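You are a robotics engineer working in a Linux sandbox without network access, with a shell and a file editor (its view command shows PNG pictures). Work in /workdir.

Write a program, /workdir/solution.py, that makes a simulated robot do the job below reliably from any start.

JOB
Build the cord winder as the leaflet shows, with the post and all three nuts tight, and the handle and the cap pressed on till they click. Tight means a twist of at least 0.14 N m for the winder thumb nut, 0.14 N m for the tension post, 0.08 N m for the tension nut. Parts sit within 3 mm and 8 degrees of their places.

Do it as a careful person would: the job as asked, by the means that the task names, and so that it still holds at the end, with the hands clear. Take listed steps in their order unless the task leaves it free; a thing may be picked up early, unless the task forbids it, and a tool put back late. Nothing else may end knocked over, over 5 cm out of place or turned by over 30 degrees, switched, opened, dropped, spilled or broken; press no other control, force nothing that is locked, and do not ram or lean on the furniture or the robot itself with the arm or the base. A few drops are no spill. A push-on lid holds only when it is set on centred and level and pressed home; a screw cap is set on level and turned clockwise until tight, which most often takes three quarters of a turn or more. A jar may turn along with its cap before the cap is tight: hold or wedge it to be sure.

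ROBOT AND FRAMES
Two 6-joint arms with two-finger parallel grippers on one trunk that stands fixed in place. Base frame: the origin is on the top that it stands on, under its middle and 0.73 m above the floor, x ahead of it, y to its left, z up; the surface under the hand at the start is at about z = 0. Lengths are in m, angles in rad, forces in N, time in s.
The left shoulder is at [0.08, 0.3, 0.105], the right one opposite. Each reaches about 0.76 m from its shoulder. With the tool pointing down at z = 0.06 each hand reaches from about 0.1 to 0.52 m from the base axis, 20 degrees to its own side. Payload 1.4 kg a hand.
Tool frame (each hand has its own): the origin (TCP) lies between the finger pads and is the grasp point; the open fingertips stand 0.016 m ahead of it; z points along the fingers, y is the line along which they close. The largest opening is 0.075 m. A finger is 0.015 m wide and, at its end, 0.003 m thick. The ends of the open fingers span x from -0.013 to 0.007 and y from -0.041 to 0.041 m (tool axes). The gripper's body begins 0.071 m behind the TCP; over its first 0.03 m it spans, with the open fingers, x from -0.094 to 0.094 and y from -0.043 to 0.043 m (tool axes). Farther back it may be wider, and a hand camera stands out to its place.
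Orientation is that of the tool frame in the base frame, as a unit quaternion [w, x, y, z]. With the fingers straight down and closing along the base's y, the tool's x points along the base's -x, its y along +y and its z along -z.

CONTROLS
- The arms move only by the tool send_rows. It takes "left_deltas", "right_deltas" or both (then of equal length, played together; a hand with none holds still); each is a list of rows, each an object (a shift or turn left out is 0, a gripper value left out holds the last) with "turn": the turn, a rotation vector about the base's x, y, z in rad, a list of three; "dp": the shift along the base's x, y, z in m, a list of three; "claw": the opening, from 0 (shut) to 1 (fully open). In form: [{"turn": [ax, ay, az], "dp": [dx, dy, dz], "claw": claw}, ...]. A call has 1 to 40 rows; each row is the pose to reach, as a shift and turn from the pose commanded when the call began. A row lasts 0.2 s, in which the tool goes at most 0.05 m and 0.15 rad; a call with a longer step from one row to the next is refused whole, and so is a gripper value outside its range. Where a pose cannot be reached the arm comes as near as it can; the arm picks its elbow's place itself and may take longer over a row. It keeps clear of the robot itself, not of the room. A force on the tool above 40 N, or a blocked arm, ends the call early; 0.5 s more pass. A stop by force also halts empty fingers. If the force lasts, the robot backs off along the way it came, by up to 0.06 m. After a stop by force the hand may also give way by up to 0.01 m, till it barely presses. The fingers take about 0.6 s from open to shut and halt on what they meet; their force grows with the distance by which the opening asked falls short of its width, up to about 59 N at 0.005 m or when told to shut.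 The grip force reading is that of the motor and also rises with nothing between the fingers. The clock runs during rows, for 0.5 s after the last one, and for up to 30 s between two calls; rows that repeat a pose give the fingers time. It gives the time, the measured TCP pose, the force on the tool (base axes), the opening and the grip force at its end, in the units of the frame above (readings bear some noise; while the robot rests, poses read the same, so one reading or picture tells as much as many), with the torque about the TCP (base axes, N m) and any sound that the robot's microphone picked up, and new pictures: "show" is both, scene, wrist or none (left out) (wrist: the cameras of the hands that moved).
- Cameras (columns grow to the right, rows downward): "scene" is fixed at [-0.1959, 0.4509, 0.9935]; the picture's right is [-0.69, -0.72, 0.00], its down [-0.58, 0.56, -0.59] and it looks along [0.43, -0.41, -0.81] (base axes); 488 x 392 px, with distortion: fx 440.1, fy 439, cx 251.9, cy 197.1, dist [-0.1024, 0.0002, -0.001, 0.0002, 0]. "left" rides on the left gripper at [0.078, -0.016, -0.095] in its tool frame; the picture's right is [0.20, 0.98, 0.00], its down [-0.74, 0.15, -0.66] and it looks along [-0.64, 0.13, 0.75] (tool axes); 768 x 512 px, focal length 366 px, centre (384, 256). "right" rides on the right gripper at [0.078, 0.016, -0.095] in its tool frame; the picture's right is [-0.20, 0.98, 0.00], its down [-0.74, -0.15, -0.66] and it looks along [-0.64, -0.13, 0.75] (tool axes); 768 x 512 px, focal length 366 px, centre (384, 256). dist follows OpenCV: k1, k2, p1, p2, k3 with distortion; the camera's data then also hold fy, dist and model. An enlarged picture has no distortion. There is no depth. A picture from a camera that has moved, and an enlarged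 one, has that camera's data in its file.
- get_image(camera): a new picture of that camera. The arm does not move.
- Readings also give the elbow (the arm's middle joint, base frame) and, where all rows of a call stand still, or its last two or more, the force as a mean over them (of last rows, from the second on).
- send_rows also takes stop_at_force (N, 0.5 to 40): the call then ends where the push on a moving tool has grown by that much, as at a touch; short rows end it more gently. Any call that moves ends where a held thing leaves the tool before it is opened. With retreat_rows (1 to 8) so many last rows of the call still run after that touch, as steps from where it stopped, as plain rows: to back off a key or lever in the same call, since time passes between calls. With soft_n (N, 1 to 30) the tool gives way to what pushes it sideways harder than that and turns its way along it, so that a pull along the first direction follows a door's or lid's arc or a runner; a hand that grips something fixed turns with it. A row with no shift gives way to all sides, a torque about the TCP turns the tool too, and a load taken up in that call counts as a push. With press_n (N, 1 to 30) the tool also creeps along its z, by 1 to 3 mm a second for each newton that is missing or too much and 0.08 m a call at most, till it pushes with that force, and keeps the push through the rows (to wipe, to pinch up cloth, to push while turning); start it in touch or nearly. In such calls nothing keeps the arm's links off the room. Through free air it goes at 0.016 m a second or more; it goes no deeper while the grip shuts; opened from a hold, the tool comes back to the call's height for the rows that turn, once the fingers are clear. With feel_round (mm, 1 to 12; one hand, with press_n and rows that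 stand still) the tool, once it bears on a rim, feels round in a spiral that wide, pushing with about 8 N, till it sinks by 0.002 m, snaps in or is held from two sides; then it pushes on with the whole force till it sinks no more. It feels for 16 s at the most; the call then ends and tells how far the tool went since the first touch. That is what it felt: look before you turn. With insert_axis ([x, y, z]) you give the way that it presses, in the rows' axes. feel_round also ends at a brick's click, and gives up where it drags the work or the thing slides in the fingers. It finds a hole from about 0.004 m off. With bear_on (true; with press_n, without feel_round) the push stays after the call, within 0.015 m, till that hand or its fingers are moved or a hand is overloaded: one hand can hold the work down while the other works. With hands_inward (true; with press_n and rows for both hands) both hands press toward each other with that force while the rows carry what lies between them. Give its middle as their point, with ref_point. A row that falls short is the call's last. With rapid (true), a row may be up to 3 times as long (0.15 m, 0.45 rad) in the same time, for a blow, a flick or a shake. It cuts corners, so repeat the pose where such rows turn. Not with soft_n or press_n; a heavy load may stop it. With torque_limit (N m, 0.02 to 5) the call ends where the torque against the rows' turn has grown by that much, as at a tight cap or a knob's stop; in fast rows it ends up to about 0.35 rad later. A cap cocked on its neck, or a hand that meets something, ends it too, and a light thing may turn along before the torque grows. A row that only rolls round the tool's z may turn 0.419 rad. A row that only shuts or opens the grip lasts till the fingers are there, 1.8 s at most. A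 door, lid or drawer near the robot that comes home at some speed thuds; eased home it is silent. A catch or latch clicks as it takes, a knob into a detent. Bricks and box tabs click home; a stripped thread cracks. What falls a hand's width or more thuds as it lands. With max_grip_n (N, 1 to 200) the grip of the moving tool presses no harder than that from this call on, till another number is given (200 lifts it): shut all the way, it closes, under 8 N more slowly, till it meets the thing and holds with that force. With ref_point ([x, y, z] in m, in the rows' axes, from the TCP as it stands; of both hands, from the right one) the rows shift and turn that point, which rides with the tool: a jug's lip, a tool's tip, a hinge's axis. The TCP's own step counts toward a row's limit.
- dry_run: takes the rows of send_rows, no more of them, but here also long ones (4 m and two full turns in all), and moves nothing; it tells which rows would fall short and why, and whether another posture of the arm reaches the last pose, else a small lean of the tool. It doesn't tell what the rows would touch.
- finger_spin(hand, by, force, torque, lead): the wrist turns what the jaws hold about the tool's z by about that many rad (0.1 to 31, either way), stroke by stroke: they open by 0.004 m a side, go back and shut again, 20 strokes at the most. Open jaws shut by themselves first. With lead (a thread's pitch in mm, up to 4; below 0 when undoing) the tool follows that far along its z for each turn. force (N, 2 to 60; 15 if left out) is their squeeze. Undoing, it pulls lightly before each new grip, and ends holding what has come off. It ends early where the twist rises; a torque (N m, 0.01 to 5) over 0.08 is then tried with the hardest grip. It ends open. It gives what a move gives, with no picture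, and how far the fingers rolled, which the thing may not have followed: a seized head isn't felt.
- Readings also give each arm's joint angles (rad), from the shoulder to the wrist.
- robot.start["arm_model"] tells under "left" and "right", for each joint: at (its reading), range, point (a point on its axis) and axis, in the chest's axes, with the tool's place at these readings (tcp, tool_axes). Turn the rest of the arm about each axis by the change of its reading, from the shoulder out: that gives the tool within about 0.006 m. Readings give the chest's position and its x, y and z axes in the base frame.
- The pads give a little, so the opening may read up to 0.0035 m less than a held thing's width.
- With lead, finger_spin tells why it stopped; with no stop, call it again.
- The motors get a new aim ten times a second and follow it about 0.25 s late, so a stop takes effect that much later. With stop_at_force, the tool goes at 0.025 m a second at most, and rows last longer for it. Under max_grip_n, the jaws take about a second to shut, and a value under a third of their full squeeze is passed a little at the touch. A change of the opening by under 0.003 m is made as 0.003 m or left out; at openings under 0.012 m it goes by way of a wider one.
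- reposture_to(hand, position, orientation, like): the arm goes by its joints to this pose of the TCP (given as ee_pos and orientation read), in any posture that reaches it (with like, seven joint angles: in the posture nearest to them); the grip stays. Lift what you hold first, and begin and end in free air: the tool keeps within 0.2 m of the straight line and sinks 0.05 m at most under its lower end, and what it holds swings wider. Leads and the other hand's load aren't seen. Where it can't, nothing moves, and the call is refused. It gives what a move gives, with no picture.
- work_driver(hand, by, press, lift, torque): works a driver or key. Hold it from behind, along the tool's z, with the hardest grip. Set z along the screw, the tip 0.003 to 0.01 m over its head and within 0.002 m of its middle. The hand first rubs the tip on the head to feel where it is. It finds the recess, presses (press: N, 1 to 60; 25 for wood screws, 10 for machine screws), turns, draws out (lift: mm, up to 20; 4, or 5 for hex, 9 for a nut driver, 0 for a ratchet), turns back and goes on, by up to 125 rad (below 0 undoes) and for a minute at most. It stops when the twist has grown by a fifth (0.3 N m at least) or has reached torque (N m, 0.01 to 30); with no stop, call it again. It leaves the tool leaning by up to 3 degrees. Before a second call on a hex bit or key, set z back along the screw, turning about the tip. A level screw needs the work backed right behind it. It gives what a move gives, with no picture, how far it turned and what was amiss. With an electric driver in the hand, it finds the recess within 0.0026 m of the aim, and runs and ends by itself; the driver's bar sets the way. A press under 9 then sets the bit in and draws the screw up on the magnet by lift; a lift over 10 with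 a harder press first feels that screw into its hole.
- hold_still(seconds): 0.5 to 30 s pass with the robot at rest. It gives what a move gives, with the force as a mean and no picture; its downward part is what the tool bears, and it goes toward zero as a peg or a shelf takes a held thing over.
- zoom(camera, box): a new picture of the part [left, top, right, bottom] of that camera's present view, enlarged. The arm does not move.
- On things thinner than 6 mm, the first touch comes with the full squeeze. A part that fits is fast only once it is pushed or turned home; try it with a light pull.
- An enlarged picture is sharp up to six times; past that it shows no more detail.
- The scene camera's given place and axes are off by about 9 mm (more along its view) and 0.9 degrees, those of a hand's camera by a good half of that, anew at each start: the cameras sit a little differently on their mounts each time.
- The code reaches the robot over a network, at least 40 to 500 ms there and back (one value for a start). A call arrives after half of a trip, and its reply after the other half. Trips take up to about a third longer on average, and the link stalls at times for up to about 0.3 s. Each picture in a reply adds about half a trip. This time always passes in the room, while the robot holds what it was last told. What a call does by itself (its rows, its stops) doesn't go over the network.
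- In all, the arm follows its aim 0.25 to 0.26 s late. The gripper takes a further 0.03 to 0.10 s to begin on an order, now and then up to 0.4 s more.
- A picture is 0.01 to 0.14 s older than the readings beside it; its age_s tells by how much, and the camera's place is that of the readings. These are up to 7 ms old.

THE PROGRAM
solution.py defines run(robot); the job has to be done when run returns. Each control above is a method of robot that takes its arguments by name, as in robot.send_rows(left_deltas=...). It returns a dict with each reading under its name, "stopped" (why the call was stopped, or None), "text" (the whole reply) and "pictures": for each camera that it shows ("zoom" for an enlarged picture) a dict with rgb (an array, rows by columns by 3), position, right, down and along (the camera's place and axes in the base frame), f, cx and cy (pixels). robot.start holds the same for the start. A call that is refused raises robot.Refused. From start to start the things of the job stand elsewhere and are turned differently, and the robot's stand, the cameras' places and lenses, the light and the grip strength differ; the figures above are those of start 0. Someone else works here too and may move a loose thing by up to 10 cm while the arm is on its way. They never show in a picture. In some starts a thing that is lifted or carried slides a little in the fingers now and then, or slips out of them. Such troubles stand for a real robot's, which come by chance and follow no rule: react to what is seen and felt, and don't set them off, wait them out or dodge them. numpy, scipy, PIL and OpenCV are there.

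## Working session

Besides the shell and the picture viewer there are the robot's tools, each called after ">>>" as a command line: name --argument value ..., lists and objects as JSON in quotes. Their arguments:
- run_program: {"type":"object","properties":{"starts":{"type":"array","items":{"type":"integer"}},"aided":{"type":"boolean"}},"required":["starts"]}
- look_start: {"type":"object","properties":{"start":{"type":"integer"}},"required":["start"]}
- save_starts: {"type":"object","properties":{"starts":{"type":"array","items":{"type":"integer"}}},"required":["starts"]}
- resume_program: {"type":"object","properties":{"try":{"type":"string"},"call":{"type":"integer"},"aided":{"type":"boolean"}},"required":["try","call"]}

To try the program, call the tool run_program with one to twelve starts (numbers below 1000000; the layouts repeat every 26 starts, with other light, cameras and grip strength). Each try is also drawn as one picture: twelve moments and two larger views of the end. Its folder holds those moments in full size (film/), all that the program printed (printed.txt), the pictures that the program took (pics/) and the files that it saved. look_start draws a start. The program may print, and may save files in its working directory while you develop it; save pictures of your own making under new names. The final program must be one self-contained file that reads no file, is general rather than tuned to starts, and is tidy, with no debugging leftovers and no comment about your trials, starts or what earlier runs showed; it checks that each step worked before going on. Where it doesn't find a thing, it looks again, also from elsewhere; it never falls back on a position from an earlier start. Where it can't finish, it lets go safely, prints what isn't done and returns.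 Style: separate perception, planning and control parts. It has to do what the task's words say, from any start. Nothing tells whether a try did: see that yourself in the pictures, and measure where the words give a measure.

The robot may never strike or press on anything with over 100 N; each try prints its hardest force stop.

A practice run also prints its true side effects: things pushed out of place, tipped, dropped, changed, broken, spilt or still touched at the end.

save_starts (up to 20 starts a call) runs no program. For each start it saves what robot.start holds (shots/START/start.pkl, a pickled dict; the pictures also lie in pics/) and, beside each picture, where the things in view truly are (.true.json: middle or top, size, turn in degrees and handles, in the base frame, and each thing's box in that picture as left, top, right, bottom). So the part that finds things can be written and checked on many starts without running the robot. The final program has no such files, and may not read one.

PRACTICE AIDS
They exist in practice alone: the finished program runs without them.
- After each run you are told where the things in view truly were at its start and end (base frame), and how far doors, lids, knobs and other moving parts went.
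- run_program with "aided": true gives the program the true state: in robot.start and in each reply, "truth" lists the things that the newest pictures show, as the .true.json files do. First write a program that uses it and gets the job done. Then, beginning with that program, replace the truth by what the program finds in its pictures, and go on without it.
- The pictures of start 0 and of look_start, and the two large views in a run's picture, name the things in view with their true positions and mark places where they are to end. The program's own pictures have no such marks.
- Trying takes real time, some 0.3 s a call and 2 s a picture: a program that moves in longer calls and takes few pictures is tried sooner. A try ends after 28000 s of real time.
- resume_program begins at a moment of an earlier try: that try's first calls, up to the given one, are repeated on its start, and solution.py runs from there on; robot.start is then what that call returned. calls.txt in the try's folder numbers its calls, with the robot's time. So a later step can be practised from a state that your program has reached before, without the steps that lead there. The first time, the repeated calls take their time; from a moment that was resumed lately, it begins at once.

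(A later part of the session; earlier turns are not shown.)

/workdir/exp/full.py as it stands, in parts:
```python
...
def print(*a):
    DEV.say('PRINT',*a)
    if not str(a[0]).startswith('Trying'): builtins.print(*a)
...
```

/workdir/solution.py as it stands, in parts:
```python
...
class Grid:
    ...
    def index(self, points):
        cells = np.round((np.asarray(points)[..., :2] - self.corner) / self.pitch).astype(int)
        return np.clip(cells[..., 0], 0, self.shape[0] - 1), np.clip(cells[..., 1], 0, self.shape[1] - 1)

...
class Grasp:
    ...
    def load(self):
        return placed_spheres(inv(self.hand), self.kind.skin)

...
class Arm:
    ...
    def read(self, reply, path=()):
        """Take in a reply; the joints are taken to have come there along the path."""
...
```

```bash
cd /workdir && cat > /tmp/endv.py <<'E'
import glob,os,json,numpy as np
from PIL import Image,ImageDraw
def latest(run,p,n=3):
    fs=sorted(glob.glob(f'runs/{run}/pics/*.png'),key=lambda f:-int(os.path.basename(f).split('_')[0]))
    out=[]
    for f in fs:
        j=f[:-4]+'.json'
        if not os.path.exists(j): continue
        d=json.load(open(j)); im=Image.open(f).convert('RGB')
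        try:
            v=np.array(p)-np.array(d['position']); z=v@np.array(d['along'])
        except KeyError:
            print(d.keys()); return []
        if z<=0: continue
        u=d['cx']+d['f']*(v@np.array(d['right']))/z; w=d['cy']+d['f']*(v@np.array(d['down']))/z
        if 30<u<im.width-30 and 30<w<im.height-30:
            r=max(60,d['f']*0.07/z)
            c=im.crop((int(u-r),int(w-r),int(u+r),int(w+r))).resize((400,400),Image.LANCZOS).point(lambda x:min(255,int(x*1.6)))
            ImageDraw.Draw(c).text((3,3),run+' '+os.path.basename(f),fill=(255,255,0)); out.append(c)
            if len(out)==n: break
    return out
ims=latest('048_start526',[0.286,-0.032,0.062])+latest('048_start524',[0.28,0.125,0.03])
W=Image.new('RGB',(1200,800))
for i,c in enumerate(ims): W.paste(c,((i%3)*400,(i//3)*400))
W.save('/tmp/endv.png')
E
python /tmp/endv.py; cmp solution.py runs/048_start526/solution.py && echo same; grep -n -i -E "open\(|pickle|truth|#DEV|debug|start [0-9]|trial|earlier run" solution.py | head; grep -n "^import\|^from" solution.py; grep -n "print(" solution.py; sed -n '3300,3362p' solution.py
```

```text
same
1913:        def is_open(a, b):
1925:            closed = next((leg for leg in zip(path, path[1:]) if not is_open(*leg)), None)
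8:import collections
9:import contextlib
10:import copy
11:import functools
12:import itertools
14:import cv2
15:import numpy as np
16:from scipy import ndimage
17:from scipy.sparse.csgraph import dijkstra
18:from scipy.spatial import ConvexHull, QhullError
19:from scipy.spatial.transform import Rotation
3563:                print("Trying again, as", trouble)
3616:        print("Not done: " + ", ".join(left) if left else "The cord winder is built.")
            self.stroke(hand, 0, arc[1], 2.5)
            self.stroke(hand, arc[1], arc[0], 2.5)

    def stroke(self, hand, start, end, force=1.5):
        """Turn with a light grip, in which a seated part slips. Tells whether the part resisted."""
        try:
            self.arm.circle(hand, self.axis, start, end, force)
        except Trouble:
            if np.linalg.norm(self.arm.force) > 20:
                raise
            return True
        return self.arm.twist > 0.07 + 0.35 * self.twist

    def tighten(self, hand, start, end):
        """Turn by small steps with the hardest grip. Tells whether the twist rose well over what counts as tight."""
        arm, enough, twists = self.arm, 0.11 + 1.8 * self.twist, [0.0]
        arm.grip(200)
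        for angle in np.arange(start - 4 * DEG, end, -4 * DEG):
            arm.follow(arm.model.solve(turned(hand, angle * EZ)[None]))
            twists.append(arm.twist)
            if twists[-1] > enough or len(twists) > 8 and max(twists) < 0.14:
                break
        return max(twists) > 0.85 * enough


# ======================================================================================
# The job
# ======================================================================================

class Step:
    """One part of the leaflet and its place on the plate, or on the crank wheel where x is None (lengths in mm).

    gates: the heights over its place at which it has to find a way in.
    tooth: the turn in degrees by which to feel for teeth at the last gate.
    keyed: it has to line up with the pinion's flats.
    twist: the torque in N m that makes it tight. snaps: it is pressed on till it clicks.
    end: the height over its place to which the hand leads it before it is fastened or let go."""

    def __init__(self, name, kind, x, z, gates, tooth=0, keyed=False, twist=0.0, snaps=False, flipped=False, end=-3):
        self.name, self.kind, self.on_crank, self.keyed, self.twist, self.snaps = (name, kind, x is None,
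                                                                                   keyed, twist, snaps)
        self.place = pose(np.array([PIN_X if x is None else x, 0, z]) * MM) @ (kind.flip if flipped else np.eye(4))
        self.gates, self.tooth, self.fastens, self.end = (np.array(gates) * MM, tooth * DEG,
                                                          bool(twist or snaps), end * MM)


STEPS = [Step("reel pinion", PINION, REEL_X, 16, [80.4, 71.5]),
         Step("idler gear", IDLER, IDLER_X, 16, [26.4, 19.5, 9.4], tooth=4),
         Step("crank wheel", CRANK, CRANK_X, 16, [48, 39.5, 9.4], tooth=3),
         Step("crank handle", HANDLE, None, 38, [24], snaps=True, end=5),
         Step("idler cap", CAP, IDLER_X, 36.8, [6.2], snaps=True),
         Step("thumb nut on the crank wheel", THUMB_NUT, CRANK_X, 55, [9.8], twist=0.14, end=2),
         Step("drive flange", DRIVE_FLANGE, REEL_X, 29.5, [66.9, 56.5], keyed=True, end=7),
         Step("reel core", CORE, REEL_X, 35.3, [61.1, 5.6]),
         Step("top flange", TOP_FLANGE, REEL_X, 73, [23.4, 13, 5.7]),
         Step("thumb nut on the reel", THUMB_NUT, REEL_X, 87, [10.2], twist=0.14, end=2),
         Step("tension post", POST, POST_X, 5.9, [8.4], twist=0.14, end=1),
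         Step("lower tension disc", DISC, POST_X, 46.7, [25.6], end=1.5),
         Step("upper tension disc", DISC, POST_X, 51.4, [24.6], flipped=True, end=1.5),
         Step("tension spring", SPRING, POST_X, 52.4, [23.6], end=1),
         Step("cord guide", GUIDE, SLOT_X, 2, [12]),
         Step("tension nut", TENSION_NUT, POST_X, 66, [11.1], twist=0.08, end=3)]
```

View /tmp/endv.png

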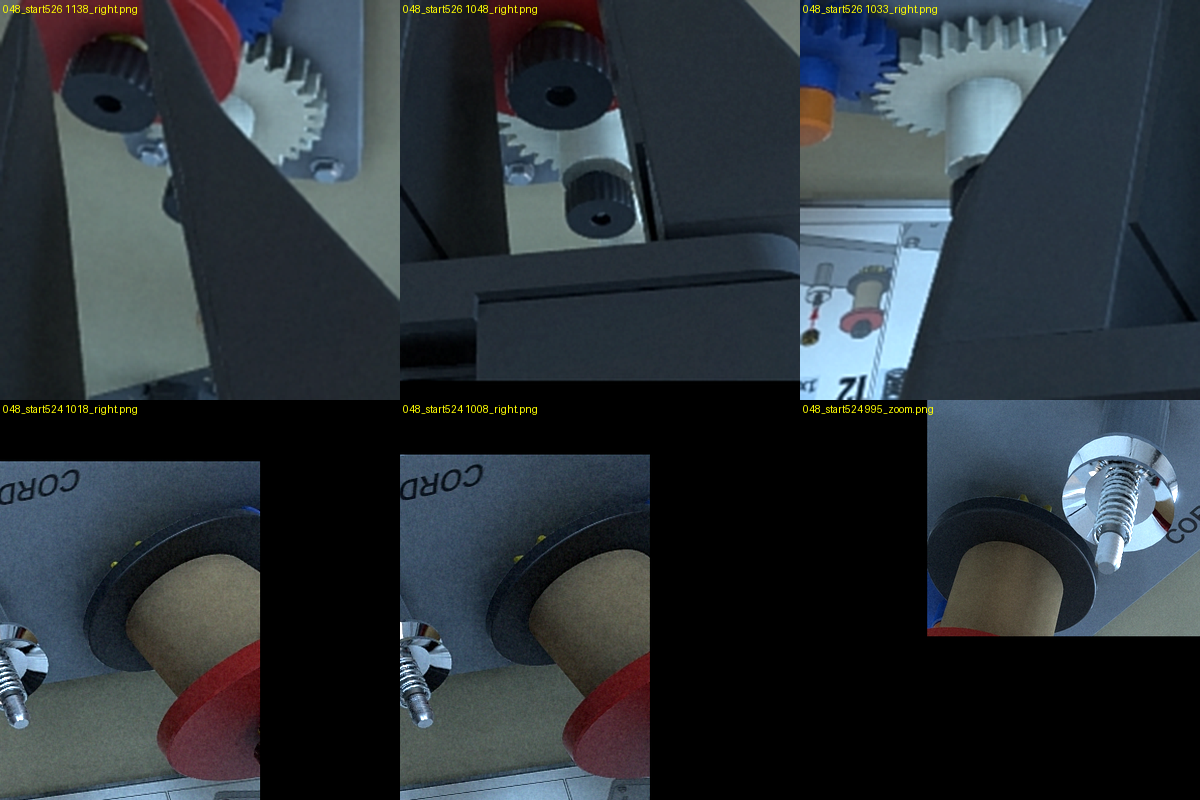

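>>> run_program --starts '[532,534,535,536,537,538,539,540,541,542,544,545]'

```text
start 532: the program ran to its end; ended at 2262 s after 1159 calls; force stops 0; side effects: none; picture: runs/049_start532/film.png
truly, at the start (base frame, m): crank wheel middle [0.241, 0.193, 0.031], turned -24.0 degrees; idler gear middle [0.123, -0.126, 0.01], turned -49.0 degrees; reel pinion middle [0.376, -0.056, 0.035], turned 116.0 degrees; drive flange middle [0.449, -0.35, 0.006], turned 79.0 degrees; reel core middle [0.337, -0.312, 0.036], turned 142.0 degrees; top flange middle [0.266, -0.398, 0.009], turned -119.0 degrees; tension disc middle [0.304, -0.495, 0.02], turned -90.0 degrees; tension disc middle [0.304, -0.56, 0.023], turned -90.0 degrees; cord guide middle [0.42, -0.622, 0.041], turned -90.0 degrees; winder thumb nut middle [0.419, -0.657, 0.007], turned 141.0 degrees; crank handle middle [0.552, 0.065, 0.009], turned -2.0 degrees; winder thumb nut middle [0.195, -0.538, 0.007], turned -179.0 degrees; tension post middle [0.333, -0.708, 0.009], turned -39.0 degrees; tension nut middle [0.563, -0.547, 0.007], turned -165.0 degrees; winder parts board middle [0.345, -0.548, 0.013], turned -90.0 degrees
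truly, at the end (base frame, m): crank wheel middle [0.33, -0.165, 0.047], turned -91.0 degrees; idler gear middle [0.33, -0.236, 0.026], turned 66.0 degrees; drive flange middle [0.329, -0.275, 0.036], turned 83.0 degrees; reel core middle [0.329, -0.275, 0.058], turned -134.0 degrees; top flange middle [0.329, -0.275, 0.08], turned -66.0 degrees; tension disc middle [0.33, -0.338, 0.049], turned 103.0 degrees; tension disc middle [0.33, -0.338, 0.054], turned 145.0 degrees; tension spring middle [0.33, -0.338, 0.059], turned -2.0 degrees; cord guide middle [0.33, -0.382, 0.031], turned -90.0 degrees; winder thumb nut middle [0.33, -0.175, 0.062], turned -115.0 degrees; idler cap middle [0.33, -0.235, 0.042], turned 160.0 degrees; crank handle middle [0.331, -0.125, 0.072], turned 143.0 degrees; winder thumb nut middle [0.33, -0.276, 0.094], turned -104.0 degrees; tension post middle [0.33, -0.338, 0.041], turned -116.0 degrees; tension nut middle [0.33, -0.338, 0.073], turned 134.0 degrees; winder parts board middle [0.345, -0.547, 0.013], turned -90.0 degrees
Trying again, as the right arm was stopped: stopped in row 1 (right hand): the held thing left the tool; the commanded pose is now the measured one
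Trying again, as the right arm was stopped: stopped in row 10 (right hand): the held thing left the tool; the commanded pose is now the measured one
The cord winder is built.

start 534: the program ran to its end; ended at 2355 s after 1092 calls; force stops 0; side effects: none; picture: runs/049_start534/film.png
truly, at the start (base frame, m): crank wheel middle [0.1, -0.159, 0.031], turned -160.0 degrees; idler gear middle [0.485, 0.021, 0.01], turned 10.0 degrees; reel pinion middle [0.434, -0.236, 0.035], turned 50.0 degrees; drive flange middle [0.433, -0.396, 0.006], turned -14.0 degrees; reel core middle [0.202, -0.264, 0.022], turned 11.0 degrees; top flange middle [0.325, -0.42, 0.009], turned -12.0 degrees; tension disc middle [0.304, -0.495, 0.02], turned -90.0 degrees; tension disc middle [0.304, -0.56, 0.023], turned -90.0 degrees; tension spring middle [0.211, -0.478, 0.007], turned -146.0 degrees; cord guide middle [0.42, -0.622, 0.041], turned -90.0 degrees; winder thumb nut middle [0.291, -0.229, 0.021], turned 102.0 degrees; idler cap middle [0.322, -0.057, 0.006], turned 29.0 degrees; crank handle middle [0.385, -0.019, 0.009], turned 3.0 degrees; winder thumb nut middle [0.258, -0.399, 0.007], turned -91.0 degrees; tension post middle [0.256, -0.533, 0.021], turned 40.0 degrees; tension nut middle [0.488, -0.607, 0.007], turned 127.0 degrees
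truly, at the end (base frame, m): crank wheel middle [0.33, -0.165, 0.047], turned -90.0 degrees; idler gear middle [0.33, -0.236, 0.026], turned -97.0 degrees; reel pinion middle [0.33, -0.276, 0.051], turned 55.0 degrees; drive flange middle [0.33, -0.275, 0.036], turned 52.0 degrees; reel core middle [0.329, -0.275, 0.058], turned 178.0 degrees; top flange middle [0.33, -0.276, 0.08], turned 104.0 degrees; tension disc middle [0.33, -0.338, 0.049], turned -61.0 degrees; tension disc middle [0.33, -0.338, 0.054], turned 95.0 degrees; tension spring middle [0.329, -0.339, 0.059], turned 179.0 degrees; cord guide middle [0.33, -0.382, 0.031], turned -90.0 degrees; winder thumb nut middle [0.33, -0.276, 0.094], turned -97.0 degrees; idler cap middle [0.33, -0.235, 0.042], turned 4.0 degrees; crank handle middle [0.33, -0.125, 0.072], turned 149.0 degrees; winder thumb nut middle [0.33, -0.175, 0.062], turned 168.0 degrees; tension post middle [0.33, -0.338, 0.041], turned -140.0 degrees; tension nut middle [0.33, -0.338, 0.073], turned -171.0 degrees
The cord winder is built.

start 535: the program ran to its end; ended at 2215 s after 1191 calls; force stops 0; side effects: none; picture: runs/049_start535/film.png
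truly, at the start (base frame, m): crank wheel middle [0.269, 0.212, 0.031], turned -144.0 degrees; idler gear middle [0.208, -0.206, 0.01], turned -88.0 degrees; reel pinion middle [0.22, -0.04, 0.035], turned 135.0 degrees; drive flange middle [0.158, -0.629, 0.006], turned -129.0 degrees; reel core middle [0.306, -0.249, 0.036], turned -38.0 degrees; top flange middle [0.518, -0.702, 0.006], turned 112.0 degrees; tension disc middle [0.327, -0.473, 0.02], turned -96.0 degrees; tension disc middle [0.32, -0.537, 0.023], turned -96.0 degrees; tension spring middle [0.184, -0.465, 0.007], turned 127.0 degrees; cord guide middle [0.43, -0.61, 0.041], turned -96.0 degrees; winder thumb nut middle [0.279, -0.68, 0.007], turned -4.0 degrees; crank handle middle [0.313, -0.029, 0.009], turned 107.0 degrees; winder thumb nut middle [0.443, -0.393, 0.007], turned -131.0 degrees; tension post middle [0.329, -0.626, 0.017], turned -62.0 degrees; tension nut middle [0.335, -0.339, 0.021], turned -127.0 degrees; winder parts board middle [0.362, -0.529, 0.013], turned -96.0 degrees
truly, at the end (base frame, m): crank wheel middle [0.336, -0.166, 0.047], turned -123.0 degrees; idler gear middle [0.33, -0.236, 0.026], turned 56.0 degrees; reel pinion middle [0.33, -0.276, 0.051], turned 69.0 degrees; drive flange middle [0.33, -0.276, 0.036], turned 66.0 degrees; reel core middle [0.33, -0.276, 0.058], turned 2.0 degrees; top flange middle [0.33, -0.276, 0.08], turned -173.0 degrees; tension disc middle [0.33, -0.338, 0.049], turned -42.0 degrees; tension disc middle [0.33, -0.338, 0.054], turned -13.0 degrees; tension spring middle [0.33, -0.339, 0.059], turned 101.0 degrees; cord guide middle [0.33, -0.382, 0.031], turned -90.0 degrees; winder thumb nut middle [0.33, -0.276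, 0.094], turned -76.0 degrees; idler cap middle [0.33, -0.235, 0.042], turned 47.0 degrees; crank handle middle [0.357, -0.133, 0.072], turned 148.0 degrees; winder thumb nut middle [0.33, -0.175, 0.062], turned -96.0 degrees; tension post middle [0.33, -0.338, 0.041], turned -41.0 degrees; tension nut middle [0.33, -0.338, 0.073], turned -24.0 degrees
The cord winder is built.

start 536: the program ran to its end; ended at 2222 s after 1019 calls; force stops 0; side effects: none; picture: runs/049_start536/film.png
truly, at the start (base frame, m): crank wheel middle [0.434, -0.03, 0.031], turned 138.0 degrees; idler gear middle [0.085, -0.103, 0.01], turned -55.0 degrees; reel pinion middle [0.263, 0.106, 0.035], turned 72.0 degrees; drive flange middle [0.656, -0.144, 0.006], turned -122.0 degrees; reel core middle [0.4, -0.246, 0.022], turned -88.0 degrees; top flange middle [0.778, -0.294, 0.006], turned 124.0 degrees; tension disc middle [0.479, -0.325, 0.02], turned -55.0 degrees; tension disc middle [0.517, -0.378, 0.023], turned -55.0 degrees; cord guide middle [0.647, -0.361, 0.041], turned -55.0 degrees; winder thumb nut middle [0.571, -0.364, 0.019], turned 64.0 degrees; idler cap middle [0.124, 0.16, 0.006], turned -19.0 degrees; crank handle middle [0.252, -0.235, 0.009], turned 50.0 degrees; winder thumb nut middle [0.499, -0.171, 0.007], turned -37.0 degrees; tension post middle [0.52, -0.1, 0.009], turned -89.0 degrees; tension nut middle [0.48, -0.408, 0.019], turned -179.0 degrees; winder parts board middle [0.543, -0.344, 0.013], turned -55.0 degrees
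truly, at the end (base frame, m): crank wheel middle [0.276, -0.031, 0.047], turned -5.0 degrees; idler gear middle [0.329, -0.074, 0.026], turned 71.0 degrees; reel pinion middle [0.358, -0.103, 0.051], turned 45.0 degrees; drive flange middle [0.358, -0.102, 0.036], turned -76.0 degrees; reel core middle [0.358, -0.103, 0.058], turned -69.0 degrees; top flange middle [0.358, -0.103, 0.08], turned 154.0 degrees; tension disc middle [0.401, -0.147, 0.049], turned 110.0 degrees; tension disc middle [0.401, -0.147, 0.054], turned -19.0 degrees; tension spring middle [0.401, -0.146, 0.059], turned -109.0 degrees; cord guide middle [0.432, -0.178, 0.031], turned -45.0 degrees; winder thumb nut middle [0.358, -0.103, 0.094], turned 112.0 degrees; idler cap middle [0.329, -0.075, 0.042], turned 169.0 degrees; crank handle middle [0.237, -0.027, 0.072], turned 158.0 degrees; winder thumb nut middle [0.286, -0.032, 0.062], turned 11.0 degrees; tension post middle [0.402, -0.147, 0.041], turned -83.0 degrees; tension nut middle [0.402, -0.147, 0.073], turned -149.0 degrees
The cord winder is built.

start 537: the program ran to its end; ended at 2036 s after 1145 calls; force stops 0; side effects: none; picture: runs/049_start537/film.png
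truly, at the start (base frame, m): crank wheel middle [0.186, -0.134, 0.031], turned -96.0 degrees; idler gear middle [0.033, 0.126, 0.01], turned -82.0 degrees; reel pinion middle [0.106, -0.067, 0.035], turned 51.0 degrees; drive flange middle [0.697, -0.336, 0.006], turned -117.0 degrees; reel core middle [0.409, -0.175, 0.036], turned 157.0 degrees; top flange middle [0.693, -0.162, 0.006], turned -119.0 degrees; tension disc middle [0.494, -0.276, 0.02], turned -45.0 degrees; tension disc middle [0.54, -0.322, 0.023], turned -45.0 degrees; cord guide middle [0.666, -0.284, 0.041], turned -45.0 degrees; winder thumb nut middle [0.375, -0.262, 0.007], turned -14.0 degrees; idler cap middle [0.203, 0.291, 0.006], turned 0.0 degrees; crank handle middle [0.152, 0.158, 0.009], turned 48.0 degrees; winder thumb nut middle [0.524, -0.076, 0.007], turned -39.0 degrees; tension post middle [0.569, -0.426, 0.012], turned -68.0 degrees; tension nut middle [0.356, -0.315, 0.007], turned 22.0 degrees; winder parts board middle [0.56, -0.285, 0.013], turned -45.0 degrees
truly, at the end (base frame, m): crank wheel middle [0.278, -0.025, 0.047], turned -41.0 degrees; idler gear middle [0.329, -0.074, 0.026], turned -129.0 degrees; reel pinion middle [0.358, -0.103, 0.051], turned 78.0 degrees; drive flange middle [0.358, -0.103, 0.036], turned -161.0 degrees; reel core middle [0.359, -0.103, 0.058], turned -86.0 degrees; top flange middle [0.358, -0.103, 0.08], turned -108.0 degrees; tension disc middle [0.402, -0.147, 0.049], turned -17.0 degrees; tension disc middle [0.402, -0.147, 0.054], turned 134.0 degrees; tension spring middle [0.401, -0.147, 0.059], turned 74.0 degrees; cord guide middle [0.433, -0.178, 0.031], turned -45.0 degrees; winder thumb nut middle [0.286, -0.032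, 0.062], turned 26.0 degrees; idler cap middle [0.329, -0.075, 0.042], turned 135.0 degrees; crank handle middle [0.249, 0.001, 0.072], turned 173.0 degrees; winder thumb nut middle [0.358, -0.103, 0.094], turned -165.0 degrees; tension post middle [0.402, -0.147, 0.041], turned -124.0 degrees; tension nut middle [0.402, -0.147, 0.073], turned 113.0 degrees
The cord winder is built.

start 538: the program ran to its end; ended at 2120 s after 1265 calls; force stops 0; side effects: none; picture: runs/049_start538/film.png
truly, at the start (base frame, m): crank wheel middle [0.353, 0.522, 0.031], turned 169.0 degrees; idler gear middle [0.167, 0.072, 0.01], turned -21.0 degrees; reel pinion middle [0.251, 0.303, 0.035], turned 67.0 degrees; drive flange middle [0.446, 0.003, 0.006], turned -141.0 degrees; reel core middle [0.43, -0.163, 0.034], turned -173.0 degrees; top flange middle [0.3, -0.344, 0.006], turned 42.0 degrees; tension disc middle [0.276, -0.094, 0.02], turned -90.0 degrees; cord guide middle [0.393, -0.22, 0.041], turned -90.0 degrees; winder thumb nut middle [0.467, 0.166, 0.007], turned -123.0 degrees; crank handle middle [0.432, 0.277, 0.009], turned -42.0 degrees; winder thumb nut middle [0.163, 0.155, 0.007], turned 175.0 degrees; tension nut middle [0.453, -0.296, 0.007], turned -53.0 degrees; winder parts board middle [0.318, -0.146, 0.013], turned -90.0 degrees; cord cone middle [0.64, -0.295, 0.083], turned -90.0 degrees; cord winder leaflet middle [0.609, 0.116, 0.133], turned -92.0 degrees; cord cone middle [0.65, -0.18, 0.083], turned -90.0 degrees
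truly, at the end (base frame, m): crank wheel middle [0.329, 0.235, 0.047], turned -87.0 degrees; idler gear middle [0.33, 0.164, 0.026], turned -137.0 degrees; drive flange middle [0.33, 0.124, 0.036], turned 31.0 degrees; reel core middle [0.33, 0.124, 0.058], turned -148.0 degrees; top flange middle [0.33, 0.124, 0.08], turned -166.0 degrees; tension disc middle [0.33, 0.062, 0.049], turned 91.0 degrees; tension disc middle [0.33, 0.062, 0.054], turned 75.0 degrees; tension spring middle [0.331, 0.061, 0.059], turned -67.0 degrees; cord guide middle [0.33, 0.018, 0.031], turned -90.0 degrees; winder thumb nut middle [0.33, 0.225, 0.062], turned 43.0 degrees; crank handle middle [0.327, 0.275, 0.072], turned -127.0 degrees; winder thumb nut middle [0.33, 0.124, 0.094], turned -64.0 degrees; tension post middle [0.33, 0.062, 0.041], turned 163.0 degrees; tension nut middle [0.33, 0.062, 0.073], turned -141.0 degrees; winder parts board middle [0.317, -0.145, 0.013], turned -90.0 degrees
Trying again, as the idler cap is not where it was
Trying again, as the tension post is not where it was
Trying again, as there is no room to turn the tension nut
The cord winder is built.

start 539: the program ran to its end; ended at 2004 s after 1141 calls; force stops 0; side effects: none; picture: runs/049_start539/film.png
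truly, at the start (base frame, m): crank wheel middle [0.07, -0.097, 0.031], turned 62.0 degrees; idler gear middle [0.248, 0.084, 0.01], turned -150.0 degrees; reel pinion middle [0.189, -0.138, 0.035], turned -93.0 degrees; drive flange middle [0.417, -0.035, 0.006], turned 7.0 degrees; reel core middle [0.469, -0.196, 0.022], turned 135.0 degrees; top flange middle [0.268, -0.163, 0.006], turned -29.0 degrees; tension disc middle [0.515, -0.282, 0.02], turned -47.0 degrees; tension disc middle [0.559, -0.33, 0.023], turned -47.0 degrees; cord guide middle [0.686, -0.296, 0.041], turned -47.0 degrees; winder thumb nut middle [0.452, -0.101, 0.007], turned 2.0 degrees; idler cap middle [0.132, 0.178, 0.006], turned -85.0 degrees; crank handle middle [0.173, 0.019, 0.009], turned 89.0 degrees; winder thumb nut middle [0.475, -0.361, 0.009], turned -122.0 degrees; tension post middle [0.481, -0.091, 0.009], turned -11.0 degrees; tension nut middle [0.296, -0.236, 0.007], turned -174.0 degrees; winder parts board middle [0.581, -0.293, 0.013], turned -47.0 degrees
truly, at the end (base frame, m): crank wheel middle [0.279, -0.024, 0.047], turned -47.0 degrees; idler gear middle [0.329, -0.075, 0.026], turned 41.0 degrees; reel pinion middle [0.357, -0.103, 0.051], turned 156.0 degrees; drive flange middle [0.358, -0.103, 0.036], turned -84.0 degrees; reel core middle [0.357, -0.104, 0.058], turned 134.0 degrees; top flange middle [0.357, -0.103, 0.08], turned 15.0 degrees; tension disc middle [0.402, -0.147, 0.049], turned 131.0 degrees; tension disc middle [0.402, -0.147, 0.054], turned -5.0 degrees; tension spring middle [0.401, -0.147, 0.059], turned 137.0 degrees; cord guide middle [0.433, -0.178, 0.031], turned -44.0 degrees; winder thumb nut middle [0.358, -0.103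, 0.094], turned 110.0 degrees; idler cap middle [0.329, -0.075, 0.042], turned -45.0 degrees; crank handle middle [0.252, 0.004, 0.072], turned 68.0 degrees; winder thumb nut middle [0.286, -0.032, 0.062], turned -65.0 degrees; tension post middle [0.402, -0.147, 0.041], turned -107.0 degrees; tension nut middle [0.402, -0.147, 0.073], turned 34.0 degrees
Trying again, as the fingers met something over the thumb nut
Trying again, as the tension post is not where it was
The cord winder is built.

start 540: the program ran to its end; ended at 1837 s after 996 calls; force stops 0; side effects: none; picture: runs/049_start540/film.png
truly, at the start (base frame, m): crank wheel middle [0.372, 0.167, 0.031], turned -137.0 degrees; idler gear middle [0.185, -0.26, 0.01], turned 12.0 degrees; reel pinion middle [0.158, 0.192, 0.035], turned 54.0 degrees; drive flange middle [0.25, -0.103, 0.006], turned 143.0 degrees; reel core middle [0.179, -0.104, 0.022], turned -54.0 degrees; top flange middle [0.422, -0.312, 0.006], turned -82.0 degrees; tension disc middle [0.176, -0.53, 0.023], turned -66.0 degrees; idler cap middle [0.218, 0.119, 0.006], turned 172.0 degrees; crank handle middle [0.424, -0.101, 0.009], turned -175.0 degrees; winder thumb nut middle [0.456, -0.239, 0.007], turned 4.0 degrees; tension post middle [0.361, -0.539, 0.013], turned 28.0 degrees; tension nut middle [0.402, -0.57, 0.007], turned -138.0 degrees; cord winder leaflet middle [0.61, -0.099, 0.133], turned -90.0 degrees; winder parts board middle [0.208, -0.502, 0.013], turned -66.0 degrees; cord cone middle [0.65, -0.48, 0.083], turned -90.0 degrees; cord cone middle [0.64, -0.595, 0.083], turned -90.0 degrees
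truly, at the end (base frame, m): crank wheel middle [0.33, -0.065, 0.047], turned -88.0 degrees; idler gear middle [0.33, -0.136, 0.026], turned 61.0 degrees; reel pinion middle [0.33, -0.176, 0.051], turned -56.0 degrees; drive flange middle [0.329, -0.175, 0.036], turned 4.0 degrees; reel core middle [0.329, -0.176, 0.058], turned -130.0 degrees; top flange middle [0.33, -0.176, 0.08], turned 52.0 degrees; tension disc middle [0.33, -0.238, 0.049], turned -14.0 degrees; tension disc middle [0.33, -0.238, 0.054], turned -44.0 degrees; tension spring middle [0.331, -0.237, 0.059], turned 32.0 degrees; cord guide middle [0.33, -0.282, 0.031], turned -90.0 degrees; winder thumb nut middle [0.33, -0.075, 0.062], turned -86.0 degrees; idler cap middle [0.33, -0.135, 0.042], turned -11.0 degrees; crank handle middle [0.329, -0.025, 0.072], turned -155.0 degrees; winder thumb nut middle [0.33, -0.176, 0.094], turned -18.0 degrees; tension post middle [0.33, -0.238, 0.041], turned -90.0 degrees; tension nut middle [0.33, -0.238, 0.073], turned -84.0 degrees
Trying again, as the tension post is not where it was
The cord winder is built.

start 541: the program ran to its end; ended at 1984 s after 1181 calls; force stops 0; side effects: none; picture: runs/049_start541/film.png
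truly, at the start (base frame, m): crank wheel middle [0.238, 0.137, 0.031], turned 149.0 degrees; idler gear middle [0.403, 0.042, 0.01], turned 44.0 degrees; reel pinion middle [0.113, 0.021, 0.035], turned 142.0 degrees; drive flange middle [0.658, -0.414, 0.006], turned -18.0 degrees; reel core middle [0.33, -0.121, 0.036], turned -148.0 degrees; top flange middle [0.275, -0.188, 0.006], turned -42.0 degrees; tension disc middle [0.494, -0.276, 0.02], turned -45.0 degrees; tension disc middle [0.54, -0.322, 0.023], turned -45.0 degrees; tension spring middle [0.397, -0.323, 0.007], turned 111.0 degrees; cord guide middle [0.666, -0.284, 0.041], turned -45.0 degrees; winder thumb nut middle [0.454, -0.221, 0.007], turned -74.0 degrees; idler cap middle [0.069, 0.128, 0.006], turned -84.0 degrees; crank handle middle [0.231, -0.082, 0.009], turned -79.0 degrees; tension post middle [0.375, -0.155, 0.023], turned -125.0 degrees; tension nut middle [0.695, -0.134, 0.007], turned -62.0 degrees; winder parts board middle [0.56, -0.285, 0.013], turned -45.0 degrees
truly, at the end (base frame, m): crank wheel middle [0.279, -0.025, 0.047], turned -44.0 degrees; idler gear middle [0.329, -0.074, 0.026], turned -107.0 degrees; reel pinion middle [0.357, -0.103, 0.051], turned 130.0 degrees; drive flange middle [0.357, -0.103, 0.036], turned 69.0 degrees; reel core middle [0.357, -0.104, 0.058], turned 85.0 degrees; top flange middle [0.357, -0.103, 0.08], turned 32.0 degrees; tension disc middle [0.402, -0.147, 0.049], turned -33.0 degrees; tension disc middle [0.402, -0.147, 0.054], turned -11.0 degrees; tension spring middle [0.403, -0.147, 0.059], turned 127.0 degrees; cord guide middle [0.433, -0.178, 0.031], turned -45.0 degrees; winder thumb nut middle [0.286, -0.032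, 0.062], turned -57.0 degrees; idler cap middle [0.329, -0.075, 0.042], turned 60.0 degrees; crank handle middle [0.251, 0.003, 0.072], turned -170.0 degrees; winder thumb nut middle [0.358, -0.103, 0.094], turned 82.0 degrees; tension post middle [0.402, -0.147, 0.041], turned -96.0 degrees; tension nut middle [0.402, -0.147, 0.073], turned -142.0 degrees
The cord winder is built.

start 542: the program ran to its end; ended at 2277 s after 1130 calls; force stops 0; side effects: none; picture: runs/049_start542/film.png
truly, at the start (base frame, m): crank wheel middle [0.093, 0.092, 0.031], turned -167.0 degrees; idler gear middle [0.242, 0.055, 0.01], turned -134.0 degrees; reel pinion middle [0.269, 0.17, 0.035], turned 38.0 degrees; drive flange middle [0.491, -0.197, 0.006], turned -41.0 degrees; reel core middle [0.243, -0.285, 0.022], turned -78.0 degrees; top flange middle [0.242, -0.403, 0.006], turned 146.0 degrees; tension disc middle [0.497, -0.32, 0.02], turned -46.0 degrees; tension disc middle [0.542, -0.367, 0.023], turned -46.0 degrees; tension spring middle [0.453, -0.438, 0.007], turned -28.0 degrees; cord guide middle [0.668, -0.33, 0.041], turned -46.0 degrees; winder thumb nut middle [0.538, -0.534, 0.007], turned 7.0 degrees; idler cap middle [-0.067, -0.033, 0.006], turned 41.0 degrees; crank handle middle [0.323, -0.045, 0.009], turned -10.0 degrees; winder thumb nut middle [0.443, -0.287, 0.012], turned -136.0 degrees; tension post middle [0.288, -0.138, 0.023], turned 22.0 degrees; tension nut middle [0.638, -0.489, 0.007], turned 7.0 degrees
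truly, at the end (base frame, m): crank wheel middle [0.278, -0.096, 0.047], turned -40.0 degrees; idler gear middle [0.329, -0.145, 0.026], turned 32.0 degrees; reel pinion middle [0.357, -0.174, 0.051], turned -11.0 degrees; drive flange middle [0.357, -0.174, 0.036], turned -11.0 degrees; reel core middle [0.357, -0.174, 0.058], turned -142.0 degrees; top flange middle [0.357, -0.174, 0.08], turned 163.0 degrees; tension disc middle [0.402, -0.218, 0.049], turned 119.0 degrees; tension disc middle [0.402, -0.218, 0.054], turned 119.0 degrees; tension spring middle [0.402, -0.218, 0.059], turned -2.0 degrees; cord guide middle [0.433, -0.249, 0.031], turned -45.0 degrees; winder thumb nut middle [0.286, -0.103, 0.062], turned 96.0 degrees; idler cap middle [0.329, -0.145, 0.042], turned 11.0 degrees; crank handle middle [0.249, -0.07, 0.072], turned -94.0 degrees; winder thumb nut middle [0.358, -0.174, 0.094], turned 21.0 degrees; tension post middle [0.402, -0.218, 0.041], turned -93.0 degrees; tension nut middle [0.402, -0.218, 0.073], turned 32.0 degrees
The cord winder is built.

start 544: the program ran to its end; ended at 2533 s after 1242 calls; force stops 0; side effects: none; picture: runs/049_start544/film.png
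truly, at the start (base frame, m): crank wheel middle [0.122, 0.119, 0.031], turned 163.0 degrees; idler gear middle [-0.032, 0.121, 0.01], turned -20.0 degrees; reel pinion middle [0.175, 0.002, 0.035], turned 66.0 degrees; drive flange middle [0.293, -0.146, 0.006], turned -31.0 degrees; reel core middle [0.371, -0.011, 0.022], turned 132.0 degrees; top flange middle [0.463, -0.064, 0.006], turned -166.0 degrees; tension disc middle [0.541, -0.302, 0.02], turned -37.0 degrees; tension disc middle [0.593, -0.341, 0.023], turned -37.0 degrees; tension spring middle [0.508, -0.183, 0.007], turned -178.0 degrees; cord guide middle [0.712, -0.286, 0.041], turned -37.0 degrees; winder thumb nut middle [0.541, -0.469, 0.007], turned 64.0 degrees; idler cap middle [0.044, -0.142, 0.006], turned -113.0 degrees; crank handle middle [0.243, 0.085, 0.009], turned -95.0 degrees; winder thumb nut middle [0.477, -0.429, 0.007], turned 93.0 degrees; tension post middle [0.423, -0.177, 0.023], turned 51.0 degrees; tension nut middle [0.527, -0.122, 0.007], turned -57.0 degrees
truly, at the end (base frame, m): crank wheel middle [0.279, -0.024, 0.047], turned -47.0 degrees; idler gear middle [0.33, -0.075, 0.026], turned 4.0 degrees; reel pinion middle [0.358, -0.103, 0.051], turned 36.0 degrees; drive flange middle [0.357, -0.103, 0.036], turned -85.0 degrees; reel core middle [0.357, -0.103, 0.058], turned 133.0 degrees; top flange middle [0.357, -0.103, 0.08], turned -167.0 degrees; tension disc middle [0.402, -0.147, 0.049], turned 133.0 degrees; tension disc middle [0.401, -0.147, 0.054], turned -16.0 degrees; tension spring middle [0.401, -0.148, 0.059], turned -26.0 degrees; cord guide middle [0.433, -0.179, 0.031], turned 135.0 degrees; winder thumb nut middle [0.286, -0.032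, 0.062], turned 148.0 degrees; idler cap middle [0.329, -0.075, 0.042], turned -8.0 degrees; crank handle middle [0.252, 0.004, 0.072], turned -171.0 degrees; winder thumb nut middle [0.358, -0.103, 0.094], turned -71.0 degrees; tension post middle [0.402, -0.147, 0.041], turned -73.0 degrees; tension nut middle [0.402, -0.147, 0.073], turned 117.0 degrees
Trying again, as the right arm was stopped: stopped in row 8 (right hand): the held thing left the tool; the commanded pose is now the measured one
Trying again, as the right arm was stopped: stopped in row 6 (right hand): the held thing left the tool; the commanded pose is now the measured one
The cord winder is built.

start 545: the program ran to its end; ended at 2317 s after 1130 calls; force stops 0; side effects: none; picture: runs/049_start545/film.png
truly, at the start (base frame, m): crank wheel middle [0.163, 0.072, 0.031], turned 118.0 degrees; idler gear middle [0.3, 0.288, 0.01], turned 86.0 degrees; reel pinion middle [0.228, -0.131, 0.035], turned -4.0 degrees; drive flange middle [0.361, -0.32, 0.006], turned -139.0 degrees; reel core middle [0.237, -0.224, 0.022], turned -78.0 degrees; top flange middle [0.4, -0.114, 0.02], turned 10.0 degrees; tension disc middle [0.494, -0.276, 0.02], turned -45.0 degrees; tension disc middle [0.54, -0.322, 0.023], turned -45.0 degrees; cord guide middle [0.666, -0.284, 0.041], turned -45.0 degrees; winder thumb nut middle [0.301, -0.052, 0.021], turned 158.0 degrees; idler cap middle [0.343, 0.021, 0.006], turned -116.0 degrees; crank handle middle [0.227, 0.149, 0.009], turned 76.0 degrees; winder thumb nut middle [0.558, -0.144, 0.011], turned -64.0 degrees; tension post middle [0.667, -0.168, 0.009], turned 173.0 degrees; tension nut middle [0.714, -0.415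, 0.007], turned 160.0 degrees; winder parts board middle [0.56, -0.285, 0.013], turned -45.0 degrees
truly, at the end (base frame, m): crank wheel middle [0.279, -0.024, 0.047], turned -48.0 degrees; idler gear middle [0.329, -0.075, 0.026], turned 57.0 degrees; reel pinion middle [0.357, -0.103, 0.051], turned 43.0 degrees; drive flange middle [0.357, -0.104, 0.036], turned 103.0 degrees; reel core middle [0.357, -0.104, 0.058], turned -136.0 degrees; top flange middle [0.357, -0.104, 0.08], turned -47.0 degrees; tension disc middle [0.402, -0.147, 0.049], turned -33.0 degrees; tension disc middle [0.401, -0.147, 0.054], turned -18.0 degrees; tension spring middle [0.401, -0.147, 0.059], turned 175.0 degrees; cord guide middle [0.433, -0.178, 0.031], turned -45.0 degrees; winder thumb nut middle [0.286, -0.032, 0.062], turned 146.0 degrees; idler cap middle [0.329, -0.075, 0.042], turned -137.0 degrees; crank handle middle [0.253, 0.005, 0.072], turned 163.0 degrees; winder thumb nut middle [0.358, -0.103, 0.094], turned 136.0 degrees; tension post middle [0.402, -0.147, 0.041], turned -69.0 degrees; tension nut middle [0.402, -0.147, 0.073], turned -133.0 degrees
The cord winder is built.
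```

```bash
cd /workdir && grep -n "^GUIDE" -A8 solution.py; python - <<'E'
s=open('/tmp/endv.py').read()
s=s[:s.index("ims=latest")]
exec(s)
ims=latest('049_start538',[0.33,0.165,0.042],4)+latest('049_start532',[0.33,-0.276,0.03],4)+latest('049_start544',[0.433,-0.179,0.04],4)
W=Image.new('RGB',(1600,1200))
for i,c in enumerate(ims): W.paste(c,((i%4)*400,(i//4)*400))
W.save('/tmp/endv2.png')
E
```

```text
659:GUIDE_BLADE = lofted([(stadium(12 + inset, 48.2, 9 - inset), z) for inset, z in [
660-    (0.8, -4), (0.4, -3.89), (0.11, -3.6), (0, -3.2), (0, 3.2), (0.11, 3.6), (0.4, 3.89), (0.8, 4)]])
661:GUIDE_TENON = lofted([(rounded_box(-x, x, -y, y), z) for x, y, z in [(1.6, 5, 0), (2.6, 6, 1.2), (2.6, 6, 12.5)]])
662:GUIDE = Kind("cord guide", GREEN,
663-             Mesh(on_end(GUIDE_BLADE), on_end(cylinder(4.95, -4.15, 4.15, 16, (48.9, 0))), GUIDE_TENON),
664-             [(4, 26, 42), (9.05, 30, 48), (9.45, 37, 48)],
665-             sides=[[0, 180], [90, 270], [58, 122, 238, 302]], period=180 * DEG, stands=False, clarity=0.44)
666-KIT = [PINION, IDLER, CRANK, HANDLE, CAP, THUMB_NUT, THUMB_NUT, DRIVE_FLANGE, CORE, TOP_FLANGE, POST,
667-       DISC, DISC, SPRING,
668-       TENSION_NUT, GUIDE]
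669-
670-# Where the board's holders keep parts, in the board's frame.
```

View /tmp/endv2.png

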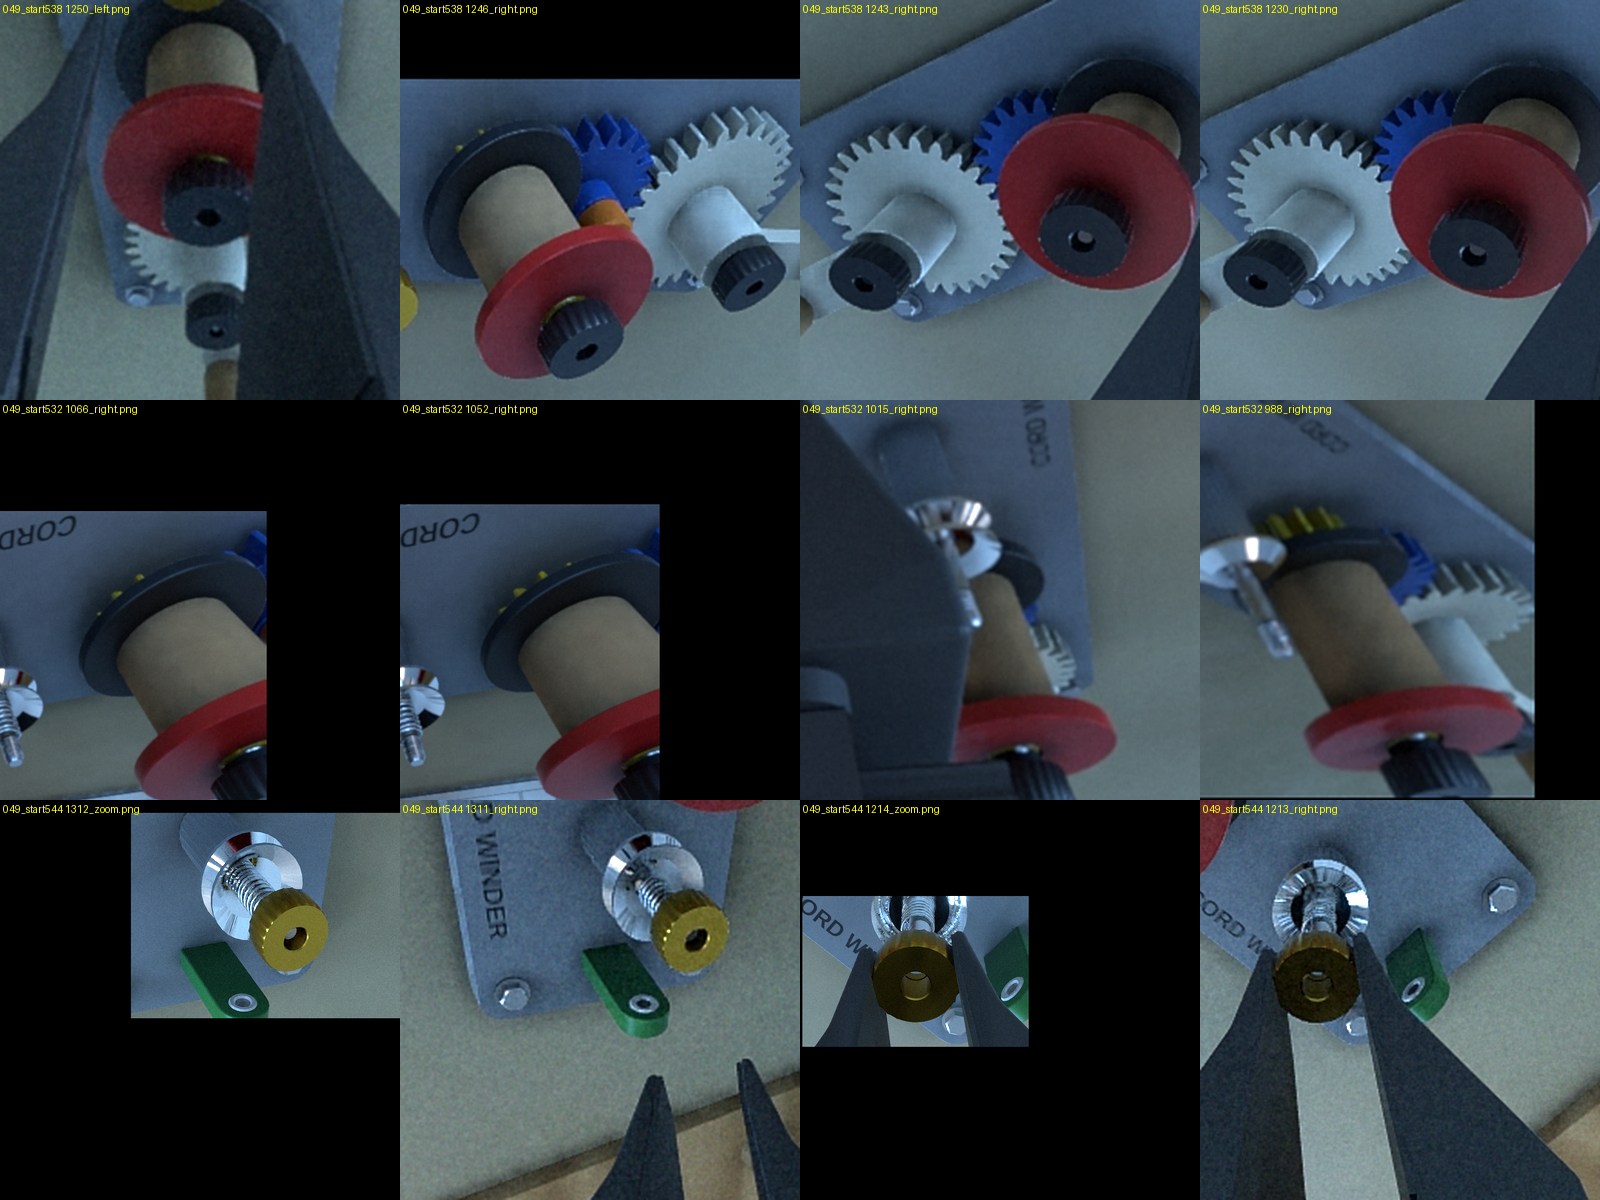

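```bash
cd /workdir && cmp solution.py runs/049_start545/solution.py && cmp solution.py runs/048_start520/solution.py && echo "solution.py is the tested file"; head -7 solution.py; cat runs/04[89]_start*/printed.txt | sed 's/in row [0-9]*/in row N/' | grep -E "^(Trying|The cord|Not done)" | sort | uniq -c; grep -l "Trying again" runs/04[89]_start*/printed.txt | wc -l
```

```text
solution.py is the tested file
"""Builds the cord winder of the leaflet with two arms and their hand cameras.

Perception fits models of the plate, the board and the parts to the edges in pictures, and calibrates the arms.
Planning finds free routes, grasps, and places on the table at which a part can be turned over.
Control moves the arms; it takes, fits, presses and screws the parts.
The job goes through the leaflet and checks each step.
"""
     24 The cord winder is built.
      2 Trying again, as the drive flange is not where it was
      1 Trying again, as the fingers met something over the thumb nut
      1 Trying again, as the idler cap is not where it was
      2 Trying again, as the right arm cannot reach that far
      4 Trying again, as the right arm was stopped: stopped in row N (right hand): the held thing left the tool; the commanded pose is now the measured one
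      3 Trying again, as the tension post is not where it was
      1 Trying again, as there is no room to turn the tension nut
7
```

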